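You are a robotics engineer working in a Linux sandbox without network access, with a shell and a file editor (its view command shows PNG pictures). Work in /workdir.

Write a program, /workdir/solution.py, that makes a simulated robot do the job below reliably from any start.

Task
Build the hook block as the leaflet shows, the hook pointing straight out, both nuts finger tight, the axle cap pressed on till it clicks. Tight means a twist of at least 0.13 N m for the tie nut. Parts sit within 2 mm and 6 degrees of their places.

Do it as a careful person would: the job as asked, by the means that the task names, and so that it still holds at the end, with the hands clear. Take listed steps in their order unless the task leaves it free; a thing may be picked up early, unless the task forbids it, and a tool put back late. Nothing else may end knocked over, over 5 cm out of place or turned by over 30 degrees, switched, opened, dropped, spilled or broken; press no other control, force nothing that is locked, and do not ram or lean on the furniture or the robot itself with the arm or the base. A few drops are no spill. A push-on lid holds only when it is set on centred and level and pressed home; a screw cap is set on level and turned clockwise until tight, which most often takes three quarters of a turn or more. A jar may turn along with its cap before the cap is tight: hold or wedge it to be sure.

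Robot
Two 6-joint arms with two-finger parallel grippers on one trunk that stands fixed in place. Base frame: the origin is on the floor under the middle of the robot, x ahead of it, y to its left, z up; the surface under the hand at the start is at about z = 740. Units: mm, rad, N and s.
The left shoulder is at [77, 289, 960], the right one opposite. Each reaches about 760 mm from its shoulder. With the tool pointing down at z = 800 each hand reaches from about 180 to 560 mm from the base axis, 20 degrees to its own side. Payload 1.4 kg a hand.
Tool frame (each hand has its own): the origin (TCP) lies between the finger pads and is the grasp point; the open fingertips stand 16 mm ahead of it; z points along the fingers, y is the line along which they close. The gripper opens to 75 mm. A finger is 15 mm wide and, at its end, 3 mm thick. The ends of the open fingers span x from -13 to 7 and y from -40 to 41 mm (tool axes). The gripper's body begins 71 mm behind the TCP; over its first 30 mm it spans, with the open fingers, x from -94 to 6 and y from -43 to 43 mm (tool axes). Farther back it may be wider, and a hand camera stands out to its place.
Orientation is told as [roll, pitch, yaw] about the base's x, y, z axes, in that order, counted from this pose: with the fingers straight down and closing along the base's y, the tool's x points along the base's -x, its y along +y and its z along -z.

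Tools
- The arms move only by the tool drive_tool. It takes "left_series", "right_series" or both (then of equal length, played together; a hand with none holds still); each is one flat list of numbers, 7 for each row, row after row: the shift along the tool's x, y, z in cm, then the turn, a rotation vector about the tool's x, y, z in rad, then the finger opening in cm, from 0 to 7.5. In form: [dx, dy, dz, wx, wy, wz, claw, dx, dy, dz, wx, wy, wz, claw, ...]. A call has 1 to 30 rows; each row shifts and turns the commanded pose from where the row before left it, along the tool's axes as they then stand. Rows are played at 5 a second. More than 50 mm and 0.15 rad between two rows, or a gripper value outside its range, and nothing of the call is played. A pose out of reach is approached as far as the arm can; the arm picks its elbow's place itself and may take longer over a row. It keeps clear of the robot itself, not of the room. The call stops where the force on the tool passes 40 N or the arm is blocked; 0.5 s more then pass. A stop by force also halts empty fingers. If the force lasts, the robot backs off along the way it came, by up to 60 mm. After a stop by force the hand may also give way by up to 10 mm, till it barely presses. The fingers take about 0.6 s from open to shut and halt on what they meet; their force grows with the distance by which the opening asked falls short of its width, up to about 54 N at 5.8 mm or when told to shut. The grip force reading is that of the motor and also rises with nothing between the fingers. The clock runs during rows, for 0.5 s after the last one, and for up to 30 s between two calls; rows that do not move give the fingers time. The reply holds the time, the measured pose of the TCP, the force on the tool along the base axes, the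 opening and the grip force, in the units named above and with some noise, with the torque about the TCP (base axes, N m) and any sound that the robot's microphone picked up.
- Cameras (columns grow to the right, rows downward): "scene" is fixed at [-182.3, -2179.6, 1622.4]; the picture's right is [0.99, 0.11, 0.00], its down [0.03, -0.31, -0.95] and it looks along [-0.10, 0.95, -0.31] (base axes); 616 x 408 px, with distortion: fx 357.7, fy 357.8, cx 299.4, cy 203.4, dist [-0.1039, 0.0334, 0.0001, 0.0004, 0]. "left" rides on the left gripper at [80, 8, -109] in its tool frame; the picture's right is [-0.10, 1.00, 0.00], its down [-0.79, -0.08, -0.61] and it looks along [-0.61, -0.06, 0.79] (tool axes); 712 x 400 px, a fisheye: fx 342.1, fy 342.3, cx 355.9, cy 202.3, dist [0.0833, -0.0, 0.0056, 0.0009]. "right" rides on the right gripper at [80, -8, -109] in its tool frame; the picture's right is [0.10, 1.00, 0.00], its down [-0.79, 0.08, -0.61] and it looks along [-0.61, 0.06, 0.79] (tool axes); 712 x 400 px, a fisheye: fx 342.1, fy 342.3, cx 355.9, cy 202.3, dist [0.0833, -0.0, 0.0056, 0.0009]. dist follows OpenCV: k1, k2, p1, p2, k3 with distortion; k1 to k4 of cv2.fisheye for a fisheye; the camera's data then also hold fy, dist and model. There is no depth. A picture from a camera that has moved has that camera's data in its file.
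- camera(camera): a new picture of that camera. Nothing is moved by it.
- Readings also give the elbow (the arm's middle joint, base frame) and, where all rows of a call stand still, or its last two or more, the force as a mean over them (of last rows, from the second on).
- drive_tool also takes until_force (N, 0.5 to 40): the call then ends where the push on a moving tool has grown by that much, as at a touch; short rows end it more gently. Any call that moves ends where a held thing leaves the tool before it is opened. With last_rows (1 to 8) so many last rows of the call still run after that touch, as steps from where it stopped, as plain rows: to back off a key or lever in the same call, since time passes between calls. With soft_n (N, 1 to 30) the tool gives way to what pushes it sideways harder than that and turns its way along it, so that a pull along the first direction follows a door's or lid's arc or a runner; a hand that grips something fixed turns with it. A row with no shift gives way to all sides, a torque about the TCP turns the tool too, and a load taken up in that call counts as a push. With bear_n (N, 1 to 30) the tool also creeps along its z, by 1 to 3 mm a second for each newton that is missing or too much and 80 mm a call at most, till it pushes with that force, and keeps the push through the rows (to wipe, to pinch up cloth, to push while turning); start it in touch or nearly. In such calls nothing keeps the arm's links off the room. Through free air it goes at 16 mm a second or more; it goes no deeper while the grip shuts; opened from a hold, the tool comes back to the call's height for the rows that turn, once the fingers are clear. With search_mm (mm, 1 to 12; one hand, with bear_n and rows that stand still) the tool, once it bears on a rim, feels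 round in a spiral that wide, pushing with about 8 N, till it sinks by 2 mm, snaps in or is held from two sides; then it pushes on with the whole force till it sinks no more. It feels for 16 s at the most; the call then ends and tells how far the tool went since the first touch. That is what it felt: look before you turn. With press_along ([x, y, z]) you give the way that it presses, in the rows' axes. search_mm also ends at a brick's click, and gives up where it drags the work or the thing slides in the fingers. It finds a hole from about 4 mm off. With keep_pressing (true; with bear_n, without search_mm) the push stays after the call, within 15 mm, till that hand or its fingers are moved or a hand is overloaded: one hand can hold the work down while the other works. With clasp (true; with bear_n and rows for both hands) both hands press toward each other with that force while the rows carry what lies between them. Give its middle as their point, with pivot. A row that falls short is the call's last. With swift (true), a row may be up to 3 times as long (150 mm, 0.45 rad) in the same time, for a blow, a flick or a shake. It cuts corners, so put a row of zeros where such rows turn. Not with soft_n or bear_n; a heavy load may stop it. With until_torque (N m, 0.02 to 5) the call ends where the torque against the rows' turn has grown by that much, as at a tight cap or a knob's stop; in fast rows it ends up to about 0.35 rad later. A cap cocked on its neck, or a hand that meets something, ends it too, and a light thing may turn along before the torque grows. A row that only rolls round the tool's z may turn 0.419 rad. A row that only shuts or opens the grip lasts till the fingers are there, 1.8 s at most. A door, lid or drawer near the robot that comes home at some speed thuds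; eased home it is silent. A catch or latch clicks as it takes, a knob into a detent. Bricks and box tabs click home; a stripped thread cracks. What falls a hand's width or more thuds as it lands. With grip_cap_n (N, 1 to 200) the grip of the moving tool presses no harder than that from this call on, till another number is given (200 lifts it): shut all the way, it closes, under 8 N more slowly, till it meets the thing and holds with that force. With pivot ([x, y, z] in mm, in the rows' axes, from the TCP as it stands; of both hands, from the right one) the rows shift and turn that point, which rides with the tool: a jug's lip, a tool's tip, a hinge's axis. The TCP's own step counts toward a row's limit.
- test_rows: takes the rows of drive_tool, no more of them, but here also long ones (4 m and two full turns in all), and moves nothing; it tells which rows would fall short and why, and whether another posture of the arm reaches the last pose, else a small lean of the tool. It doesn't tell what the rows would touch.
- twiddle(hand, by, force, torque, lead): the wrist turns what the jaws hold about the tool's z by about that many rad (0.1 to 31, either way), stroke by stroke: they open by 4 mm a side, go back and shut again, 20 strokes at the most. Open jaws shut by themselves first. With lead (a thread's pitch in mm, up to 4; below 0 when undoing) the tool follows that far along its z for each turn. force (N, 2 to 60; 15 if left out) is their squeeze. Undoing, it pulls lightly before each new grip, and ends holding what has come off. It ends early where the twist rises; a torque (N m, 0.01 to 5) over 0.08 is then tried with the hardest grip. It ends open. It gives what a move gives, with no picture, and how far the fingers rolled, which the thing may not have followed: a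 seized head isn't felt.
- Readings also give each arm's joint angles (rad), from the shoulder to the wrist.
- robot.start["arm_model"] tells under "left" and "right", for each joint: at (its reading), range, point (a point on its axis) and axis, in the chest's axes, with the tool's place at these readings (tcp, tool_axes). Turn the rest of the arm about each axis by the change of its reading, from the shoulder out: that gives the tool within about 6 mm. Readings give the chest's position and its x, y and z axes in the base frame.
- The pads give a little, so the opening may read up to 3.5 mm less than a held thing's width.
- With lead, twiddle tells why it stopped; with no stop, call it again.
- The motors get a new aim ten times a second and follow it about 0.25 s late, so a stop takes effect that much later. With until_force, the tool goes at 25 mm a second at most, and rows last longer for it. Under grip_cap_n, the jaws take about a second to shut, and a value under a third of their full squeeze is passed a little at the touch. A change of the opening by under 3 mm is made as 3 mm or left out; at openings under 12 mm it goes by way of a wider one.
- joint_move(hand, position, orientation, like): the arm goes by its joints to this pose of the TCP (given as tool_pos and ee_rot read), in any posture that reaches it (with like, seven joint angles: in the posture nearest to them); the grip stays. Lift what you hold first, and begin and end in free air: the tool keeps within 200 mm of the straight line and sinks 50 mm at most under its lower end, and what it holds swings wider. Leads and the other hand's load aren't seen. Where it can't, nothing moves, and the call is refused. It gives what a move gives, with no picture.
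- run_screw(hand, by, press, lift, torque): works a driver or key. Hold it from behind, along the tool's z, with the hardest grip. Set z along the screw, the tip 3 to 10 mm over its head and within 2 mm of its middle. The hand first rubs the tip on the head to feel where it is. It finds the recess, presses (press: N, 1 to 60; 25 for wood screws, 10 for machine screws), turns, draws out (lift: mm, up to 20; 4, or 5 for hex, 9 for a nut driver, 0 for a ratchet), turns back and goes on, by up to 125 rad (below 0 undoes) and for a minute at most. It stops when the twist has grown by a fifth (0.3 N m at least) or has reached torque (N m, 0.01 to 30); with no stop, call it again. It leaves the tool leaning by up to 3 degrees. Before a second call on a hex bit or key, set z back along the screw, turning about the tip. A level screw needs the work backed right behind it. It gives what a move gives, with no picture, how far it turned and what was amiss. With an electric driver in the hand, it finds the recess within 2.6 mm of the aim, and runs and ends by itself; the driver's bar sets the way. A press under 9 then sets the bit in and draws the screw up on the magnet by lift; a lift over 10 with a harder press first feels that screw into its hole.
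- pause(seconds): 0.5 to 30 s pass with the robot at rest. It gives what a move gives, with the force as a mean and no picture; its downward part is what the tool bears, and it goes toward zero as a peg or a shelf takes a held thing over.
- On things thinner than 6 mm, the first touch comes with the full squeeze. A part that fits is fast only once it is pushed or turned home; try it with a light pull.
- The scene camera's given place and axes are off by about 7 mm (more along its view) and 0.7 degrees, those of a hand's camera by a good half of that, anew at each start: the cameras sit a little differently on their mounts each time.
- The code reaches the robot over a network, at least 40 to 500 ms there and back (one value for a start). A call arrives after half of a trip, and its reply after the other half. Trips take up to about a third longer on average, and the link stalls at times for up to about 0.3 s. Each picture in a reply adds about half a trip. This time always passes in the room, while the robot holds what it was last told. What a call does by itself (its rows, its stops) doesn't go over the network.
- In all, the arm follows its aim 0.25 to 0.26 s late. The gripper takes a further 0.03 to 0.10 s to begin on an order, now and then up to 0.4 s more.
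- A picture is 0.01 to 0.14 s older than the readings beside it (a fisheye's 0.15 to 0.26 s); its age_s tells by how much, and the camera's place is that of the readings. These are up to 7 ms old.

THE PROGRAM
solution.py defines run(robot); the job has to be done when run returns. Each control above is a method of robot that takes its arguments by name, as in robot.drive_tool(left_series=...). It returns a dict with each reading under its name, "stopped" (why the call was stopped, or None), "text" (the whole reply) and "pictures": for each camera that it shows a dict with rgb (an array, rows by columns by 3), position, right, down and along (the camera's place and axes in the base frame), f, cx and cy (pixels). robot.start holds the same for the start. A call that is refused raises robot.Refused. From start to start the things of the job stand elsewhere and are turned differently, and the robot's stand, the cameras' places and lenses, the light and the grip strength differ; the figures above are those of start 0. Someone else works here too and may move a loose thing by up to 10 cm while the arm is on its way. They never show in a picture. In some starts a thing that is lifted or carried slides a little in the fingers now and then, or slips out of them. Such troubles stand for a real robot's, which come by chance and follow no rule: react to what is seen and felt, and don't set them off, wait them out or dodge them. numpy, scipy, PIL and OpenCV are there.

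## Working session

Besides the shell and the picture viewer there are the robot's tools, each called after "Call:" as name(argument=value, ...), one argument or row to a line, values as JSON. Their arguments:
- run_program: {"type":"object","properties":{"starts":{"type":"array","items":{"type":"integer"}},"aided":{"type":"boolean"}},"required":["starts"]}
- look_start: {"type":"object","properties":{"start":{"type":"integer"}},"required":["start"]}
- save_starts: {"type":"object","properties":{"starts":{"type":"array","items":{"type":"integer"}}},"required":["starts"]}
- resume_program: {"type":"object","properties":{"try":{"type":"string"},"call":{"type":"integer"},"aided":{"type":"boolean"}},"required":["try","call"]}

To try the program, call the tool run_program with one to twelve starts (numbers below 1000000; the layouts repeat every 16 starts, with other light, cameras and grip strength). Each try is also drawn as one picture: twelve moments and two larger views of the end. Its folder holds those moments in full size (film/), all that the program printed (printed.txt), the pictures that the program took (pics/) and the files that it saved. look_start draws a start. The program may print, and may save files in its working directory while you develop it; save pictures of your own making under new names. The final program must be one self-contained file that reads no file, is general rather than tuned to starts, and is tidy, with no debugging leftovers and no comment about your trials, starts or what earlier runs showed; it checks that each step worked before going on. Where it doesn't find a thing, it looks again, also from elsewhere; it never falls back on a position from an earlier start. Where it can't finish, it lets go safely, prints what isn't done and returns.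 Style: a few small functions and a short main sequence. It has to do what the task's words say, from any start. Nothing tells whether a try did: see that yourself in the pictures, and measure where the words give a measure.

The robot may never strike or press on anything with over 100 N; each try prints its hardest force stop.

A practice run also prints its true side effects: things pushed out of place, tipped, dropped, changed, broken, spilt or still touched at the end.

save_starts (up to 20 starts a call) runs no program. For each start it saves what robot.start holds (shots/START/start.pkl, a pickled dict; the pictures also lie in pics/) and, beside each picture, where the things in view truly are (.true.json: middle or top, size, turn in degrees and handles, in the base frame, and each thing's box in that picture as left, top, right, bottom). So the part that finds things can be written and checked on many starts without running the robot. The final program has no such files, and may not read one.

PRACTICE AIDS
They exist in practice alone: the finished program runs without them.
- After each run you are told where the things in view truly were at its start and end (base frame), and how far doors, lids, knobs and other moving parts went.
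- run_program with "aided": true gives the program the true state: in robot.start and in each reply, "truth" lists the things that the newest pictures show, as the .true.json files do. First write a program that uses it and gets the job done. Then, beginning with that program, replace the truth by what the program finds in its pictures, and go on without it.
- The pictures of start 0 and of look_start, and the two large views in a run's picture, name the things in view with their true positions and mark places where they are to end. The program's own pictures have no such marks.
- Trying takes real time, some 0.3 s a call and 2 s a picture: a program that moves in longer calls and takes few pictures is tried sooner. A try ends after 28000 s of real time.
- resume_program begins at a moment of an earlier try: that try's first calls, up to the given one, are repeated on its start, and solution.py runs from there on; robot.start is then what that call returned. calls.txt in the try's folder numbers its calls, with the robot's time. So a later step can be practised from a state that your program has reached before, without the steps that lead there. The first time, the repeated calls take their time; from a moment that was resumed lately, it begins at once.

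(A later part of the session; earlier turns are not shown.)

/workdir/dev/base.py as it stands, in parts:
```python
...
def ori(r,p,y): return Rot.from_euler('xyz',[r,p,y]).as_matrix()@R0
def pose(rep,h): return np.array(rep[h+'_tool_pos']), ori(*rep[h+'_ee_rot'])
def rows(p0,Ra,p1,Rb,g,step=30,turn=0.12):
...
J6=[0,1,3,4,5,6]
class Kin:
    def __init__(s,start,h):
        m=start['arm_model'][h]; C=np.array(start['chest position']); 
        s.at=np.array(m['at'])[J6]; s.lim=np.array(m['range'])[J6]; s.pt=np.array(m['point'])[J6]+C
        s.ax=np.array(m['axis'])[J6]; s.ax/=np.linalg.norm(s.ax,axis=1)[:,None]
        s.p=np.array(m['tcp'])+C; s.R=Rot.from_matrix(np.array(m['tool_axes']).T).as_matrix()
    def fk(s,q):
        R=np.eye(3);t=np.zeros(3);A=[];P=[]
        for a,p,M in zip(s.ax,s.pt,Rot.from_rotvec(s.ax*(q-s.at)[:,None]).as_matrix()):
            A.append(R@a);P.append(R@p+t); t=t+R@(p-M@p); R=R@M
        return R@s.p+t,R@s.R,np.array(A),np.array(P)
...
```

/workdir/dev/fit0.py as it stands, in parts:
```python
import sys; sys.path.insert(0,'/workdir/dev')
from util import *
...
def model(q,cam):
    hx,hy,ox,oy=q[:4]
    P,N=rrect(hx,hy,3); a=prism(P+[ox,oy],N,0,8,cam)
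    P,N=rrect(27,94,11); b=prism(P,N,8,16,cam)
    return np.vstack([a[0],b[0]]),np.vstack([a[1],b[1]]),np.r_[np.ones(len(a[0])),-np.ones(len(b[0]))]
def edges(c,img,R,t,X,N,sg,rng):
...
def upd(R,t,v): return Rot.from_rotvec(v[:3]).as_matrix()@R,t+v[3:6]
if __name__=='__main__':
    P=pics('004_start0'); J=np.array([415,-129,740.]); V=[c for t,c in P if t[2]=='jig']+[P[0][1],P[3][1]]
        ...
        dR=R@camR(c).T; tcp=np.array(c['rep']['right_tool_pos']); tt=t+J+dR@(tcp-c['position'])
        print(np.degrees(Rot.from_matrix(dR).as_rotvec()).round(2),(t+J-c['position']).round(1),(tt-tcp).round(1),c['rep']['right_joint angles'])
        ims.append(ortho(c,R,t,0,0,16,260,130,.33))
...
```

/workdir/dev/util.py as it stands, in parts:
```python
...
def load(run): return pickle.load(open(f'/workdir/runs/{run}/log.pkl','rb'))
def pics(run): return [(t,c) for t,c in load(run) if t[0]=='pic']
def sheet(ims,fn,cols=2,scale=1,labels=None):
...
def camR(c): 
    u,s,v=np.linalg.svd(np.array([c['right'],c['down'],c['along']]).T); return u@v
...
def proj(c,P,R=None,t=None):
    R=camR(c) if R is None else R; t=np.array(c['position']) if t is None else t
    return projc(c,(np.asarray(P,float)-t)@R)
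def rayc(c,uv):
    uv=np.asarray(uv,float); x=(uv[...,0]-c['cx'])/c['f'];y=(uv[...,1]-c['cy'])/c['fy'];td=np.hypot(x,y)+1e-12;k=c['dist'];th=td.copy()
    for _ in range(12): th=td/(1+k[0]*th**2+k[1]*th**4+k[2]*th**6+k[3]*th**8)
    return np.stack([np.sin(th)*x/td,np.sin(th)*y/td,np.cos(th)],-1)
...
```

View /workdir/tmp/a.png

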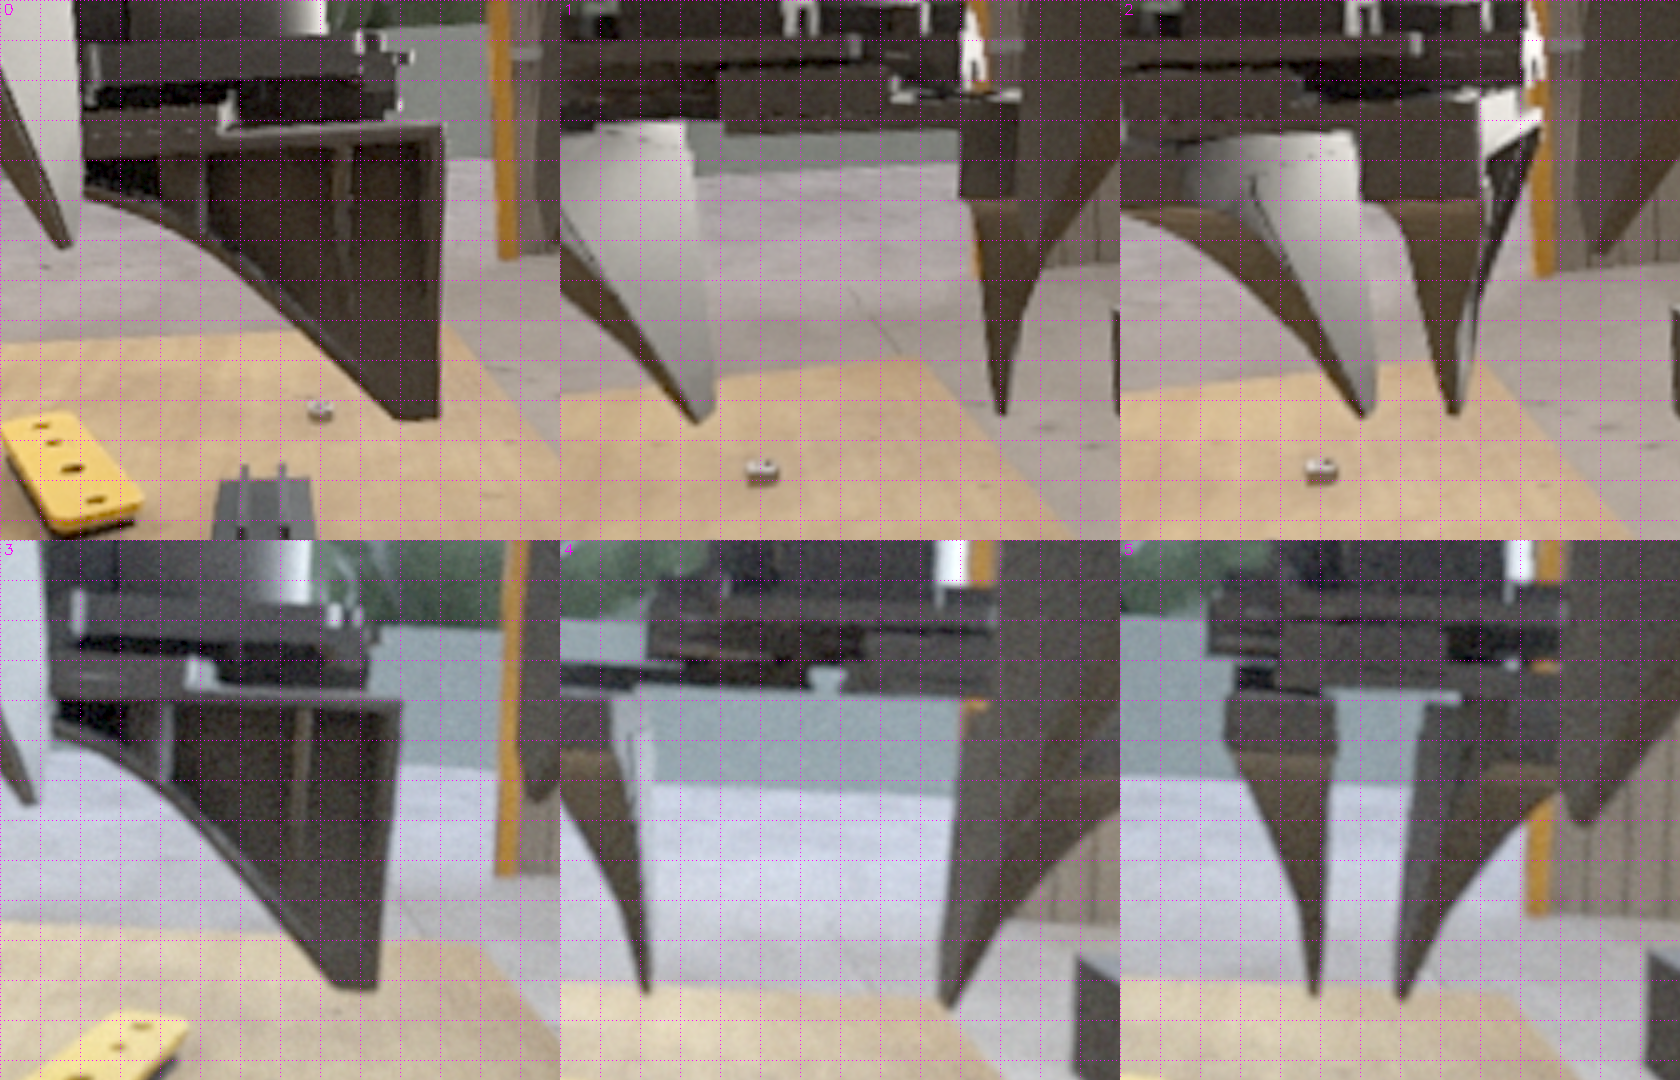

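```bash
cd /workdir
cat > dev/fit1.py <<'EOF'
import sys; sys.path.insert(0,'/workdir/dev')
from fit0 import *
from base import *
import json
q0=np.array([56.2,118.7,0,0])
def pnp(c,R,t):
    img=c['rgb'][...,0].astype(float); rgb=c['rgb'].astype('f4')
    yel=(((rgb[...,0]-rgb[...,2])/(rgb.sum(2)+1)>.3)&(rgb[...,0]>110)).astype('f4')
    T=np.zeros((400,712),'f4')
    for (hx,hy,z,v) in [(50,112,8,-.6),(27,94,16,1)]:
        u=np.linspace(-1,1,10); B=np.r_[np.c_[u,0*u-1],np.c_[0*u+1,u],np.c_[-u,0*u+1],np.c_[0*u-1,-u]]*[hx,hy]
        cv2.fillPoly(T,[proj(c,np.c_[B,0*B[:,0]+z],R,t).round().astype('i4')],v)
    m=cv2.matchTemplate(np.pad(yel,45),T,cv2.TM_CCORR); sh=np.array(cv2.minMaxLoc(m)[3])-45
    uv=proj(c,[0,0,16],R,t); a,b=R@rayc(c,uv+sh),R@rayc(c,uv); R=Rot.from_rotvec(np.cross(a,b)).as_matrix()@R
    for rng in [12,8,5,3,2,2]:
        X,N,sg=model(q0,t); m,n,ok=edges(c,img,R,t,X,N,sg,rng)
        f=lambda v:np.r_[((proj(c,X[ok],*upd(R,t,v))-m[ok])*n[ok]).sum(1),v[:3]*10,v[3:]*.03]
        r=least_squares(f,np.zeros(6),loss='cauchy',f_scale=rng/5,x_scale=[.005]*3+[1]*3); R,t=upd(R,t,r.x)
    good=abs(r.fun[:-6])<.8
    return R,t,(X[ok][good],m[ok][good],n[ok][good],sg[ok][good]),np.median(abs(r.fun))
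if __name__=='__main__':
  out={}
  for s in [0,6,13]:
    P=pics(f'005_start{s}'); J={0:[415,-129,740.],6:[365,-79,740.],13:[465,-29,740.]}[s]; J=np.array(J)
    for h in ['right','left']:
        out[s,h]=[]
        for t,c in P:
            if t[1]!=h or t[2]!='jig': continue
            R,tt,D,e=pnp(c,camR(c),c['position']-J); out[s,h].append((c,J,R,tt,D,e))
        print(s,h,[(len(o[4][0]),round(float(o[5]),2)) for o in out[s,h]])
  pickle.dump(out,open('tmp/cal.pkl','wb'))
  for key in [(6,'right'),(13,'left')]:
    for c,J,R,t,D,e in out[key]:
        dR=R@camR(c).T; tcp=np.array(c['rep'][key[1]+'_tool_pos']); tt=t+J+dR@(tcp-c['position'])
        print(np.degrees(Rot.from_matrix(dR).as_rotvec()).round(1),(tt-tcp).round(1),np.round(c['rep'][key[1]+'_joint angles'],2)[J6])
EOF
python3 dev/fit1.py
```

```text
0 right [(148, 0.2), (138, 0.19), (118, 0.25), (145, 0.31), (141, 0.16), (158, 0.36), (144, 0.29), (146, 0.34), (144, 0.29), (140, 0.33), (164, 0.25), (127, 0.26), (158, 0.25), (173, 0.21), (127, 0.27), (164, 0.2), (142, 0.16), (159, 0.27), (132, 0.27), (136, 0.33), (164, 0.18), (149, 0.22)]
0 left [(105, 0.27), (93, 0.16), (152, 0.21), (142, 0.15), (106, 0.15), (139, 0.2), (133, 0.28), (118, 0.5), (128, 0.41), (130, 0.28), (155, 0.22), (132, 0.31), (136, 0.34), (139, 0.3), (106, 0.32), (165, 0.27), (166, 0.24), (180, 0.21), (168, 0.27), (140, 0.21), (185, 0.22), (156, 0.2)]
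6 right [(149, 0.29), (117, 0.35), (155, 0.23), (151, 0.24), (149, 0.38), (142, 0.27), (136, 0.29), (135, 0.31), (136, 0.24), (135, 0.17), (111, 0.32), (129, 0.21), (128, 0.24), (162, 0.22), (128, 0.23), (175, 0.26), (181, 0.33), (98, 0.15), (146, 0.31), (156, 0.23), (156, 0.2), (142, 0.24)]
6 left [(139, 0.21), (149, 0.2), (117, 0.23), (105, 0.25), (134, 0.31), (139, 0.32), (128, 0.32), (139, 0.24), (153, 0.29), (131, 0.24), (137, 0.26), (160, 0.29), (137, 0.26), (131, 0.25), (133, 0.31), (134, 0.3), (125, 0.34), (148, 0.22), (133, 0.25), (133, 0.19), (133, 0.26), (149, 0.2)]
13 right [(113, 0.3), (118, 0.18), (124, 0.23), (133, 0.2), (142, 0.38), (117, 0.24), (144, 0.23), (142, 0.28), (149, 0.27), (122, 0.23), (132, 0.27), (130, 0.25), (135, 0.3), (161, 0.36), (129, 0.27), (126, 0.26), (73, 0.13), (114, 0.22), (84, 0.18), (112, 0.38), (133, 0.26), (127, 0.25)]
13 left [(138, 0.34), (111, 0.14), (158, 0.22), (109, 0.17), (107, 0.22), (119, 0.24), (109, 0.27), (130, 0.27), (113, 0.23), (130, 0.3), (140, 0.3), (139, 0.22), (120, 0.37), (163, 0.28), (142, 0.38), (140, 0.28), (131, 0.26), (172, 0.34), (142, 0.23), (151, 0.25), (135, 0.23), (165, 0.36)]
[-1.4  2.8 -0.2] [ 4.8  7.7 -2.2] [0.43 0.68 1.25 1.2  1.46 1.56]
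[-1.2 -3.7 -0.8] [-10.9   2.8 -10.3] [0.93 0.52 1.48 0.98 1.92 1.66]
[-1.  -3.8 -0.8] [-10.8   0.5  -1.9] [0.52 0.48 1.64 1.02 1.56 1.18]
[-0.9 -2.6 -0.6] [-11.3   1.   -3.3] [0.77 0.65 1.2  1.07 1.77 1.38]
[-0.5 -4.2 -0.5] [-13.9   1.3  -5.9] [0.61 0.44 1.59 1.21 1.74 1.02]
[-0.6 -3.2 -0.7] [-11.5  -1.8  -8.8] [0.78 0.24 1.78 1.18 1.8  0.94]
[-0.9 -3.7 -0.9] [-17.2  -2.8  -8.5] [0.74 0.35 1.56 1.15 1.56 0.66]
[-1.2 -3.5 -0.8] [-15.6  -5.1  -8.5] [0.82 0.5  1.38 1.13 1.45 0.68]
[-0.9 -3.1 -0.5] [-13.   -2.1  -7.1] [0.81 0.41 1.62 1.04 1.72 0.63]
[-0.4 -2.1 -0.6] [-10.7  -2.9  -6.6] [ 0.57 -0.05  2.24  0.68  1.84  0.36]
[ 0.  -2.8 -0.5] [-11.2  -7.5  -8.5] [ 0.28 -0.05  2.23  0.74  1.41 -0.01]
[-0.2 -1.8 -0.6] [-12.   -5.2  -8.9] [ 0.54 -0.22  2.28  0.67  1.62  0.12]
[-0.8 -3.6 -0.6] [-9.4 -6.  -8.5] [1.   0.78 1.06 1.38 1.69 0.42]
[-1.6 -2.9 -1. ] [-10.7  -3.9  -2.2] [ 0.66  0.55  1.48  1.16  1.54 -0.06]
[-0.3 -2.5 -0.3] [ -9.8  -9.1 -10.4] [ 0.73 -0.17  2.24  0.74  1.66 -0.06]
[-0.5 -2.4 -0.6] [-7.5 -4.3  1.2] [ 0.62  0.7   1.25  1.3   1.72 -0.21]
[-1.   0.3 -0.8] [ 0.6 -6.4  0. ] [ 0.39  0.7   1.06  1.48  1.42 -0.55]
[-1.2 -2.9 -0.6] [-6.3 -7.3 -9.6] [1.04 0.45 1.69 0.92 1.68 0.07]
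[-0.8 -2.2 -0.5] [-6.1 -6.9 -1.6] [ 0.49  0.52  1.6   1.01  1.4  -0.5 ]
[-1.  -2.1 -0.7] [-8.6 -9.8 -3.9] [ 0.5   0.23  1.91  0.95  1.31 -0.59]
[-0.3 -1.8 -0.5] [-10.  -10.2  -4.1] [ 0.41  0.06  2.04  0.81  1.33 -0.66]
[-0.1  0.2 -0.4] [ -4.3 -11.9  -0.1] [ 0.27  0.3   1.88  0.56  1.32 -0.78]
[ 4.5 -1.9 -0.9] [-2.   3.7  0.4] [ 0.84  0.73  1.04  1.27  1.73 -0.74]
[ 4.1 -4.3 -1.4] [ -1.6   4.8 -12.1] [ 1.01  0.85  0.99  1.41  1.59 -0.36]
[ 3.5 -3.1 -1.1] [-5.4 10.8 -8. ] [ 0.77  0.6   1.22  1.23  1.39 -0.51]
[ 4.3 -3.8 -0.9] [ -1.9   7.  -12.7] [ 0.96  0.65  1.35  1.03  1.51 -0.33]
[ 4.2 -3.8 -1. ] [ -0.3   7.3 -12.4] [ 1.02  0.68  1.33  1.06  1.58 -0.22]
[ 3.9 -2.7 -0.8] [-1.8 10.1 -9.7] [ 0.88  0.48  1.56  0.87  1.45 -0.17]
[ 3.2 -0.4 -1.2] [ 0.4 16.8  1.8] [ 0.83  0.72  1.17  0.99  1.45 -0.16]
[ 3.6 -2.6 -0.8] [ -3.2  10.6 -10.3] [ 0.79  0.32  1.83  0.6   1.61 -0.15]
[ 4.1 -2.5 -0.2] [-2.4  8.3 -8.9] [ 0.83  0.42  1.72  0.53  1.67 -0.05]
[ 3.2 -2.2 -0.6] [-6.1  9.6 -3.1] [ 0.58  0.58  1.37  0.93  1.69 -0.16]
[ 3.  -1.4 -0.8] [-6.6 10.4 -5.9] [ 0.39  0.46  1.6   0.74  1.31 -0.21]
[ 4.3 -3.2 -0.6] [-7.9  4.4 -8.8] [0.69 0.76 1.02 1.13 1.47 0.23]
[ 3.7 -0.7 -0.9] [-6.  11.3  6.8] [ 0.41  0.87  0.99  1.16  1.56 -0.02]
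[ 3.6 -2.1 -1.2] [-6.9  5.4 -1.8] [0.53 0.8  1.02 1.3  1.7  0.27]
[ 3.7 -2.3 -1.3] [-3.2  9.5 -8.5] [0.83 0.62 1.3  0.86 1.78 0.65]
[ 4.1 -3.2 -1. ] [ -9.5   8.1 -10.7] [0.73 0.97 0.59 1.42 1.58 0.82]
[ 3.9 -2.6 -0.8] [-4.6  8.1 -9.1] [0.76 0.78 1.05 1.06 1.64 0.85]
[ 3.9 -1.9 -1. ] [-0.3 10.5 -5.5] [0.88 0.31 1.86 0.82 2.   1.18]
[ 3.8 -1.9 -0.8] [-4.4  8.6 -6.4] [0.6  0.45 1.64 0.87 1.7  0.99]
[ 4.1 -3.1 -1.3] [-2.1  8.2 -9. ] [1.   0.93 0.77 1.32 2.   1.43]
[ 3.6 -2.  -1. ] [-6.6  7.6 -8.8] [0.48 0.36 1.72 0.96 1.53 1.15]
[ 3.8 -2.2 -1.4] [-0.4 11.2 -6.5] [0.93 0.31 1.88 0.83 1.99 1.66]
```

```bash
cd /workdir; cat > dev/fit2.py <<'EOF'
import sys; sys.path.insert(0,'/workdir/dev')
from fit0 import *
from base import *
np.set_printoptions(linewidth=200,suppress=True)
out=pickle.load(open('tmp/cal.pkl','rb'))
def feats(K,c,h):
    q=np.array(c['rep'][h+'_joint angles'])[J6]; p,R,A,P=K.fk(q)
    # gravity torque (N m) from lumped masses
    W=P[5]; hand=p+R@np.array([-40,0,-110.])
    masses=[(1.4,(P[1]+P[2])/2,1),(1.0,(P[2]+P[3])/2,2),(.45,P[3],2),(.4,P[4],3),(.4,W,4),(.8,hand,5)]
    tau=np.zeros(6)
    for m,x,last in masses:
        for j in range(last+1): tau[j]+=A[j]@np.cross((x-P[j])/1000,[0,0,-9.81*m])
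    return q,A,P,tau
if __name__=='__main__':
  for (s,h),V in out.items():
    K=Kin(pickle.load(open(f'shots/{s}/start.pkl','rb')),h)
    rows_=[];Y=[];Js=[];Q=[];T=[];Wt=[]
    for c,J,R,t,D,e in V:
        q,A,P,tau=feats(K,c,h); cp=np.array(c['position'])
        Jm=np.vstack([A.T,np.cross(A,cp-P).T]); Rc=camR(c)
        M=np.zeros((6,6)); M[:3,:3]=Rc; M[3:,3:]=Rc
        y=np.r_[Rot.from_matrix(R@Rc.T).as_rotvec(),t+J-cp]
        X,m,n,sg=D; f=lambda v:((proj(c,X,*upd(R,t,v))-m)*n).sum(1)
        G=np.array([(f(np.eye(6)[i]*1e-4)-f(np.zeros(6)))/1e-4 for i in range(6)]).T
        Wt.append(np.linalg.cholesky(G.T@G/len(X)).T)
        rows_.append(np.hstack([Jm,M,Jm[:,1:5]*tau[1:5]]));Y.append(y);Js.append(Jm);Q.append(q);T.append(tau)
    prior=1/np.r_[[.05]*6,[.01]*3,[5]*3,[.02,.02,.05,.05]]*.5
    f=lambda x:np.r_[np.concatenate([w@(a@x-y) for w,a,y in zip(Wt,rows_,Y)]),x*prior]
    r=least_squares(f,np.zeros(16),loss='soft_l1',f_scale=.5,x_scale=1/prior)
    x=r.x; print(s,h,'off',np.degrees(x[:6]).round(1),'mount',np.degrees(x[6:9]).round(1),x[9:12].round(1),'comp',np.degrees(x[12:]).round(2))
    res=np.array([y-a@x for a,y in zip(rows_,Y)]); print('   median abs res: deg',np.degrees(np.median(abs(res[:,:3]),0)).round(2),'mm',np.median(abs(res[:,3:]),0).round(1),'px',np.median([np.linalg.norm(w@e) for w,e in zip(Wt,res)]).round(2))
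    if (s,h) in [(0,'right'),(13,'left')]:
        for i in range(1,len(V)):
            print('   ',np.degrees(np.linalg.solve(Js[i],res[i])).round(2),np.sign(Q[i]-Q[i-1]).astype(int),T[i].round(2),np.linalg.norm(Wt[i]@res[i]).round(1))
EOF
python3 dev/fit2.py
```

```text
0 right off [-0.4  0.7  0.5 -0.4  0.4 -0.3] mount [-0.1 -0.3 -0.2] [-1.6  2.8 -0.1] comp [-0.05  0.05 -0.01 -1.  ]
   median abs res: deg [0.53 1.72 0.29] mm [7.9 1.7 4.1] px 1.3
    [  0.17   6.82 -11.13   7.26  -0.25  -0.2 ] [-1  1 -1  1 -1 -1] [ 0.   13.66  6.45  0.13  0.1  -0.  ] 0.8
    [ 1.53 -0.96  2.66 -2.33  2.21  0.63] [ 1 -1  1 -1  1  1] [ 0.   11.26  6.65  0.51 -0.15 -0.01] 1.1
    [ 0.65 -2.67  4.15 -3.47  1.14  0.56] [-1  1 -1  1 -1 -1] [ 0.   11.47  6.27  0.15  0.03 -0.  ] 1.5
    [ 0.95 -1.74  2.93 -2.03  1.07  0.07] [ 1  1 -1 -1  1  1] [ 0.   12.79  6.88  0.58 -0.06 -0.01] 0.8
    [ 1.08 -3.94  6.36 -4.9   1.33  0.99] [-1 -1  1  1  1 -1] [ 0.   10.9   6.25  0.03 -0.08  0.  ] 0.9
    [ 0.97 -2.56  4.46 -3.53  1.42  0.96] [ 1 -1  1 -1  1 -1] [ 0.    8.79  6.27  0.11 -0.12  0.01] 1.6
    [ 1.8  -3.43  5.77 -4.25  2.17  1.45] [-1  1 -1  1 -1 -1] [ 0.   10.28  6.54  0.25  0.02 -0.  ] 1.6
    [ 1.89 -3.42  6.36 -4.73  2.65  1.36] [ 1  1 -1 -1 -1  1] [ 0.   11.44  6.63  0.33  0.1  -0.01] 2.2
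    [ 1.44 -2.1   4.01 -3.3   1.79  0.97] [-1 -1  1 -1  1 -1] [ 0.   10.48  6.45  0.28 -0.06  0.  ] 1.3
    [ 0.37 -1.01  1.66 -1.84  0.39  0.04] [-1 -1  1 -1  1 -1] [ 0.    6.82  6.53  0.69 -0.1   0.  ] 1.5
    [ 0.66 -1.59  1.79 -1.42  0.46  0.54] [-1  1 -1  1 -1 -1] [ 0.    7.41  6.37  0.45  0.11 -0.  ] 1.1
    [ 0.41 -1.36  1.96 -1.84  0.22 -0.21] [ 1 -1  1 -1  1  1] [ 0.    5.79  6.9   0.81  0.03 -0.  ] 1.1
    [ 0.54  0.53  0.95 -1.25  1.27 -0.37] [ 1  1 -1 -1  1  1] [ 0.    8.57  6.29  0.56 -0.18  0.01] 1.8
    [ 1.36 -2.34  5.57 -4.14  2.26  1.26] [-1  1 -1  1 -1 -1] [ 0.   12.71  6.3   0.01 -0.07  0.  ] 2.2
    [ 1.11 -0.56  0.85 -0.73  1.46  1.27] [-1 -1  1 -1 -1 -1] [ 0.   11.93  6.25  0.02  0.   -0.  ] 1.1
    [ 1.38 -1.35  2.22 -1.96  1.32  0.55] [-1 -1  1 -1  1 -1] [ 0.    5.53  6.78  0.71 -0.01  0.  ] 1.1
    [ 0.36  2.12 -3.76  2.55  0.16  0.19] [ 1  1 -1  1  1 -1] [ 0.   13.13  6.28 -0.02 -0.1   0.  ] 1.3
    [ 0.57 -0.29  0.87 -0.1   0.94 -0.06] [ 1 -1  1 -1 -1  1] [ 0.    9.97  6.19  0.27 -0.07  0.  ] 2.3
    [ 0.7   0.71 -1.49  1.1   1.02  0.54] [-1  1 -1  1 -1 -1] [ 0.   12.1   6.23  0.09  0.08 -0.  ] 1.3
    [ 0.21 -1.21  1.27 -0.65  0.46 -0.24] [-1 -1  1 -1 -1 -1] [ 0.    8.44  6.54  0.45  0.13 -0.  ] 1.0
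    [ 0.11  4.23 -6.63  5.35 -0.21 -0.36] [-1  1 -1 -1 -1 -1] [ 0.   11.01  6.75  0.72  0.14  0.  ] 1.3
0 left off [ 0.8 -1.9  4.2 -1.4  2.7 -0.9] mount [-1.5  0.2  0.3] [-1.6 -8.3 -4. ] comp [ 0.1  -0.45  1.21  2.34]
   median abs res: deg [0.72 1.62 0.16] mm [7.1 3.6 3.6] px 1.5
6 right off [-0.  -0.4 -1.8 -1.2  0.6  0.7] mount [-0.2 -0.1 -0. ] [ 0.3 -3.2 -6.7] comp [-0.    0.53 -0.26  0.35]
   median abs res: deg [0.44 2.17 0.16] mm [7.8 1.6 6. ] px 1.34
6 left off [-1.1 -1.  -2.4  0.7 -2.2  0.6] mount [-1.2 -0.   0.1] [-3.2 -5.1 -4.7] comp [0.08 0.48 1.03 3.99]
   median abs res: deg [0.45 2.89 0.42] mm [9.5 1.9 8.4] px 2.06
13 right off [  0.6 -12.1   7.8 -10.8  -0.8   1.7] mount [-1.4 -0.4 -0.3] [-0.1 -0.9  1. ] comp [ 0.43  0.46 -0.35  6.6 ]
   median abs res: deg [0.9  1.61 0.77] mm [6.9 7.5 4.5] px 2.08
13 left off [ 0.3  2.   4.   1.7  2.9 -0.7] mount [-0.2 -0.2 -0.2] [ 1.1  0.6 -3.5] comp [-0.03 -0.84  1.29 -0.7 ]
   median abs res: deg [0.37 2.39 0.35] mm [7.  2.1 8.5] px 1.34
    [ 1.99 -1.42  5.42 -4.72  3.1   2.25] [ 1  1 -1  1 -1  1] [ 0.   13.53  6.26 -0.05 -0.02 -0.  ] 1.3
    [ 1.45 -4.04  7.78 -5.73  2.22  0.92] [-1 -1  1 -1 -1 -1] [ 0.   12.06  6.6   0.29  0.09 -0.  ] 1.4
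    [ 1.92 -0.79  4.04 -4.2   3.18  1.41] [ 1  1  1 -1  1  1] [ 0.   12.4   6.5   0.31  0.03 -0.  ] 1.7
    [ 1.63 -0.28  3.34 -3.58  2.92  1.23] [ 1  1 -1  1  1  1] [ 0.   12.54  6.44  0.25 -0.01  0.  ] 1.6
    [ 1.28 -1.28  3.69 -3.42  2.19  0.45] [-1 -1  1 -1 -1  1] [ 0.   11.12  6.65  0.51  0.06 -0.  ] 1.6
    [-0.59 -1.62  1.72  0.09 -0.57 -1.37] [-1  1 -1  1 -1  1] [ 0.   13.24  6.86  0.57  0.06 -0.  ] 1.5
    [ 1.11 -1.57  4.7  -5.05  1.71 -0.39] [-1 -1  1 -1  1  1] [ 0.    9.79  6.76  0.79 -0.02  0.  ] 1.3
    [ 1.25 -0.68  3.1  -3.76  2.17 -0.15] [ 1  1 -1 -1  1  1] [ 0.   10.84  6.89  0.9  -0.05  0.  ] 1.3
    [ 0.74 -3.36  6.34 -5.33  1.2   0.17] [-1  1 -1  1  1 -1] [ 0.   12.16  6.8   0.55 -0.07  0.  ] 1.1
    [ 0.42 -2.92  5.03 -4.39  0.68 -0.51] [-1 -1  1 -1 -1 -1] [ 0.   11.13  6.79  0.69  0.14 -0.01] 1.0
    [ 1.98 -3.09  6.43 -5.14  2.96  1.09] [ 1  1 -1  1  1  1] [ 0.   13.53  6.82  0.51  0.07 -0.  ] 1.7
    [ 0.24 -2.96  3.33 -1.51  0.99 -0.02] [-1  1 -1  1  1 -1] [ 0.   14.07  6.63  0.33  0.01 -0.  ] 2.8
    [ 1.17 -3.61  6.39 -4.62  1.45  0.89] [ 1 -1  1  1  1  1] [ 0.   13.42  6.48  0.17 -0.07  0.  ] 1.3
    [ 0.57 -1.59  4.27 -3.94  0.94 -1.09] [ 1 -1  1 -1  1  1] [ 0.   12.66  7.    0.73 -0.1  -0.  ] 2.0
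    [ 1.41 -7.74 15.8  -9.68  2.36  0.59] [-1  1 -1  1 -1  1] [ 0.   14.53  6.52  0.41  0.01 -0.  ] 1.0
    [ 0.89 -2.06  4.83 -3.95  1.76 -0.05] [ 1 -1  1 -1  1  1] [ 0.   13.74  6.87  0.56 -0.01 -0.  ] 1.1
    [ 0.07 -0.81  2.45 -2.67  0.74 -0.47] [ 1 -1  1 -1  1  1] [ 0.    9.28  6.32  0.4  -0.21  0.  ] 0.9
    [ 0.65 -1.77  3.56 -3.46  1.28  0.17] [-1  1 -1  1 -1 -1] [ 0.   10.77  6.51  0.45 -0.05 -0.  ] 1.4
    [ 0.59 -2.04  5.49 -3.98  1.56 -0.13] [ 1  1 -1  1  1  1] [ 0.   14.4   6.61  0.34 -0.21 -0.  ] 1.0
    [ 0.8  -2.46  4.55 -4.3   1.17  0.39] [-1 -1  1 -1 -1 -1] [ 0.    9.78  6.4   0.31  0.05 -0.  ] 1.1
    [-0.12 -1.27  3.07 -3.2   0.59 -1.01] [ 1 -1  1 -1  1  1] [ 0.    9.19  6.24  0.36 -0.21 -0.  ] 0.7
```

```bash
cd /workdir; cat > dev/fit3.py <<'EOF'
import sys; sys.path.insert(0,'/workdir/dev')
from fit0 import *
from base import *
np.set_printoptions(linewidth=200,suppress=True)
out=pickle.load(open('tmp/cal.pkl','rb'))
# x,y,z,r,sign
F=np.array([[sx*46,sy*108.5,13,6.8,1] for sx in(-1,1) for sy in(-1,1)]+[[sx*31,y,15,3.2,1] for sx in(-1,1) for y in(-62,72)]+[[0,-98,15,3.2,1],[0,98,15,3.2,1]]
  +[[0,-70,16,7.5,-1],[0,-30,83,5,1],[0,24,76,7,1],[0,78,83,5,1]],float)
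def blob(c,R,t,f,rng):
    a=np.linspace(0,2*np.pi,24,endpoint=False); N=np.c_[np.cos(a),np.sin(a),0*a]
    img=c['imB'] if f[4]>0 else c['imR']
    uv=proj(c,f[:3]+N*f[3],R,t); ce=proj(c,f[:3],R,t)
    if not(12<ce[0]<700 and 12<ce[1]<388): return None
    n=uv-ce; n/=np.linalg.norm(n,axis=1)[:,None]
    g=np.arange(-rng,rng+.01,.5); S=np.stack(np.meshgrid(g,g),-1).reshape(-1,2)
    def sc(S):
        I=lambda k:map_coordinates(img,[(uv+k*n)[None,:,1]+S[:,None,1],(uv+k*n)[None,:,0]+S[:,None,0]],order=1)
        d=(I(-1)-I(1))*f[4]; return np.sqrt(np.maximum(d,0)+4).mean(1),d
    s,_=sc(S); b=S[s.argmax()]; S=b+np.stack(np.meshgrid(*[np.arange(-.5,.51,.1)]*2),-1).reshape(-1,2); s,d=sc(S); k=s.argmax()
    return (ce+S[k]) if np.percentile(d[k],25)>8 else None
if __name__=='__main__':
    V=[]
    for key,L in out.items():
        for c,J,R,t,D,e in L:
            c['imB']=c['rgb'][...,2].astype('f4'); c['imR']=c['rgb'][...,0].astype('f4'); V.append([key,c,J,R,t])
    for rng in [7,4,2,2]:
        obs=[]
        for i,(key,c,J,R,t) in enumerate(V):
            for j,f in enumerate(F):
                m=blob(c,R,t,f,rng)
                if m is not None: obs.append((i,j,*m))
        obs=np.array(obs); I=obs[:,0].astype(int); Jx=obs[:,1].astype(int)
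        def geo(g):
            G=F.copy(); G[:4,0]=np.sign(F[:4,0])*g[0]; G[:4,1]=np.sign(F[:4,1])*g[1]+g[2]; G[:4,2]=g[3]
            G[4:8,0]=np.sign(F[4:8,0])*g[4]; G[[4,6],1]=g[5]; G[[5,7],1]=g[6]; G[8,1]=g[7];G[9,1]=g[8]; G[4:10,2]=g[9]
            G[10:,1]=g[10:14]; G[12,2]=g[14]; return G
        g0=np.r_[F[3,0],(F[3,1]-F[2,1])/2,(F[3,1]+F[2,1])/2,F[0,2],F[7,0],F[4,1],F[5,1],F[8,1],F[9,1],F[4,2],F[10:,1],F[12,2]]
        def fun(v):
            G=geo(v[:15]); r=np.zeros((len(obs),2))
            for i,(key,c,J,R,t) in enumerate(V):
                k=I==i; r[k]=proj(c,G[Jx[k],:3],*upd(R,t,v[15+6*i:]))-obs[k,2:]
            return np.r_[r.ravel(),(v[11]+30)*30,(v[13]-78)*30,v[15:]*np.tile([3]*3+[.01]*3,len(V))]
        from scipy.sparse import lil_matrix
        S=lil_matrix((2*len(obs)+2+6*len(V),15+6*len(V))); S[:2*len(obs)+2,:15]=1
        for k,i in enumerate(I): S[2*k:2*k+2,15+6*i:21+6*i]=1
        for k in range(6*len(V)): S[2*len(obs)+2+k,15+k]=1
        r=least_squares(fun,np.r_[g0,np.zeros(6*len(V))],jac_sparsity=S,loss='cauchy',f_scale=rng/6,x_scale=np.r_[np.ones(15)*.3,np.tile([.003]*3+[1]*3,len(V))],max_nfev=40)
        F=geo(r.x[:15])
        for i,v in enumerate(V): v[3],v[4]=upd(v[3],v[4],r.x[15+6*i:])
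        e=np.linalg.norm(r.fun[:2*len(obs)].reshape(-1,2),axis=1)
        print(r.x[:15].round(2),len(obs),np.median(e)); print([(int((Jx==j).sum()),round(float(np.median(e[Jx==j])),2)) for j in range(14)])
    for v in V: del v[1]['imB'],v[1]['imR']
    pickle.dump((V,F,obs,e),open('tmp/cal2.pkl','wb'))
EOF
time python3 dev/fit3.py
```

```text
[ 45.23 107.82   0.    13.54  32.84 -62.48  72.52 -99.76  99.47  14.09 -69.71 -30.35  24.02  78.52  71.67] 1465 0.9808011456731823
[(96, 1.24), (94, 0.74), (94, 0.74), (97, 0.89), (123, 0.87), (116, 0.75), (120, 1.13), (115, 1.2), (113, 0.86), (107, 0.44), (122, 0.67), (85, 3.31), (99, 2.14), (84, 3.34)]
[ 45.31 107.97  -0.05  13.34  32.84 -62.57  72.55 -99.85  99.56  13.78 -69.72 -30.59  23.97  78.64  71.52] 1436 0.8984286812895614
[(95, 1.25), (93, 0.64), (93, 0.59), (93, 0.75), (120, 0.77), (115, 0.61), (117, 1.17), (111, 1.15), (112, 0.77), (106, 0.43), (122, 0.57), (86, 3.07), (91, 2.31), (82, 3.25)]
[ 45.35 108.11  -0.12  13.23  32.82 -62.67  72.62 -99.91  99.61  13.6  -69.7  -30.65  23.95  78.83  71.5 ] 1390 0.8630467546976446
[(95, 1.35), (92, 0.61), (91, 0.44), (94, 0.65), (120, 0.84), (115, 0.63), (110, 1.08), (107, 1.14), (111, 0.68), (106, 0.42), (121, 0.52), (66, 2.32), (86, 2.13), (76, 2.45)]
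[ 45.34 108.16  -0.1   13.17  32.82 -62.7   72.63 -99.93  99.64  13.54 -69.72 -30.68  23.93  78.86  71.4 ] 1388 0.8630610553848992
[(95, 1.32), (92, 0.63), (91, 0.45), (93, 0.61), (120, 0.83), (115, 0.62), (110, 1.07), (106, 1.1), (111, 0.68), (106, 0.43), (121, 0.46), (65, 2.36), (86, 2.13), (77, 2.47)]
real	0m23.248s
user	0m23.012s
sys	0m0.397s
```

```bash
cd /workdir; cat > tmp/v.py <<'EOF'
import sys; sys.path.insert(0,'/workdir/dev')
from fit0 import *
V,F,obs,e=pickle.load(open('tmp/cal2.pkl','rb'))
ims=[]
for i in [5,12,30,50,70,120]:
    key,c,J,R,t=V[i]; s=2.6
    ce=proj(c,[0,0,30],R,t); x0=int(np.clip(ce[0]-160,0,392)); y0=int(np.clip(ce[1]-100,0,200))
    im=cv2.resize(c['rgb'][y0:y0+200,x0:x0+320],None,fx=s,fy=s,interpolation=cv2.INTER_CUBIC)
    tp=lambda u:tuple(int(v) for v in np.round((u-[x0,y0]+.5)*s-.5))
    a=np.linspace(0,6.28,16)
    for f in F:
        for u in proj(c,f[:3]+f[3]*np.c_[np.cos(a),np.sin(a),0*a],R,t): cv2.circle(im,tp(u),1,(255,0,0),-1)
    for o in obs[obs[:,0]==i]: cv2.circle(im,tp(o[2:]),2,(0,0,255),-1)
    X,N,sg=model([56.2,118.7,0,0],t)
    for u in proj(c,X,R,t): cv2.circle(im,tp(u),1,(0,255,0),-1)
    ims.append(im)
sheet(ims,'tmp/a.png',2)
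EOF
python3 tmp/v.py
```

```text
(no output)
```

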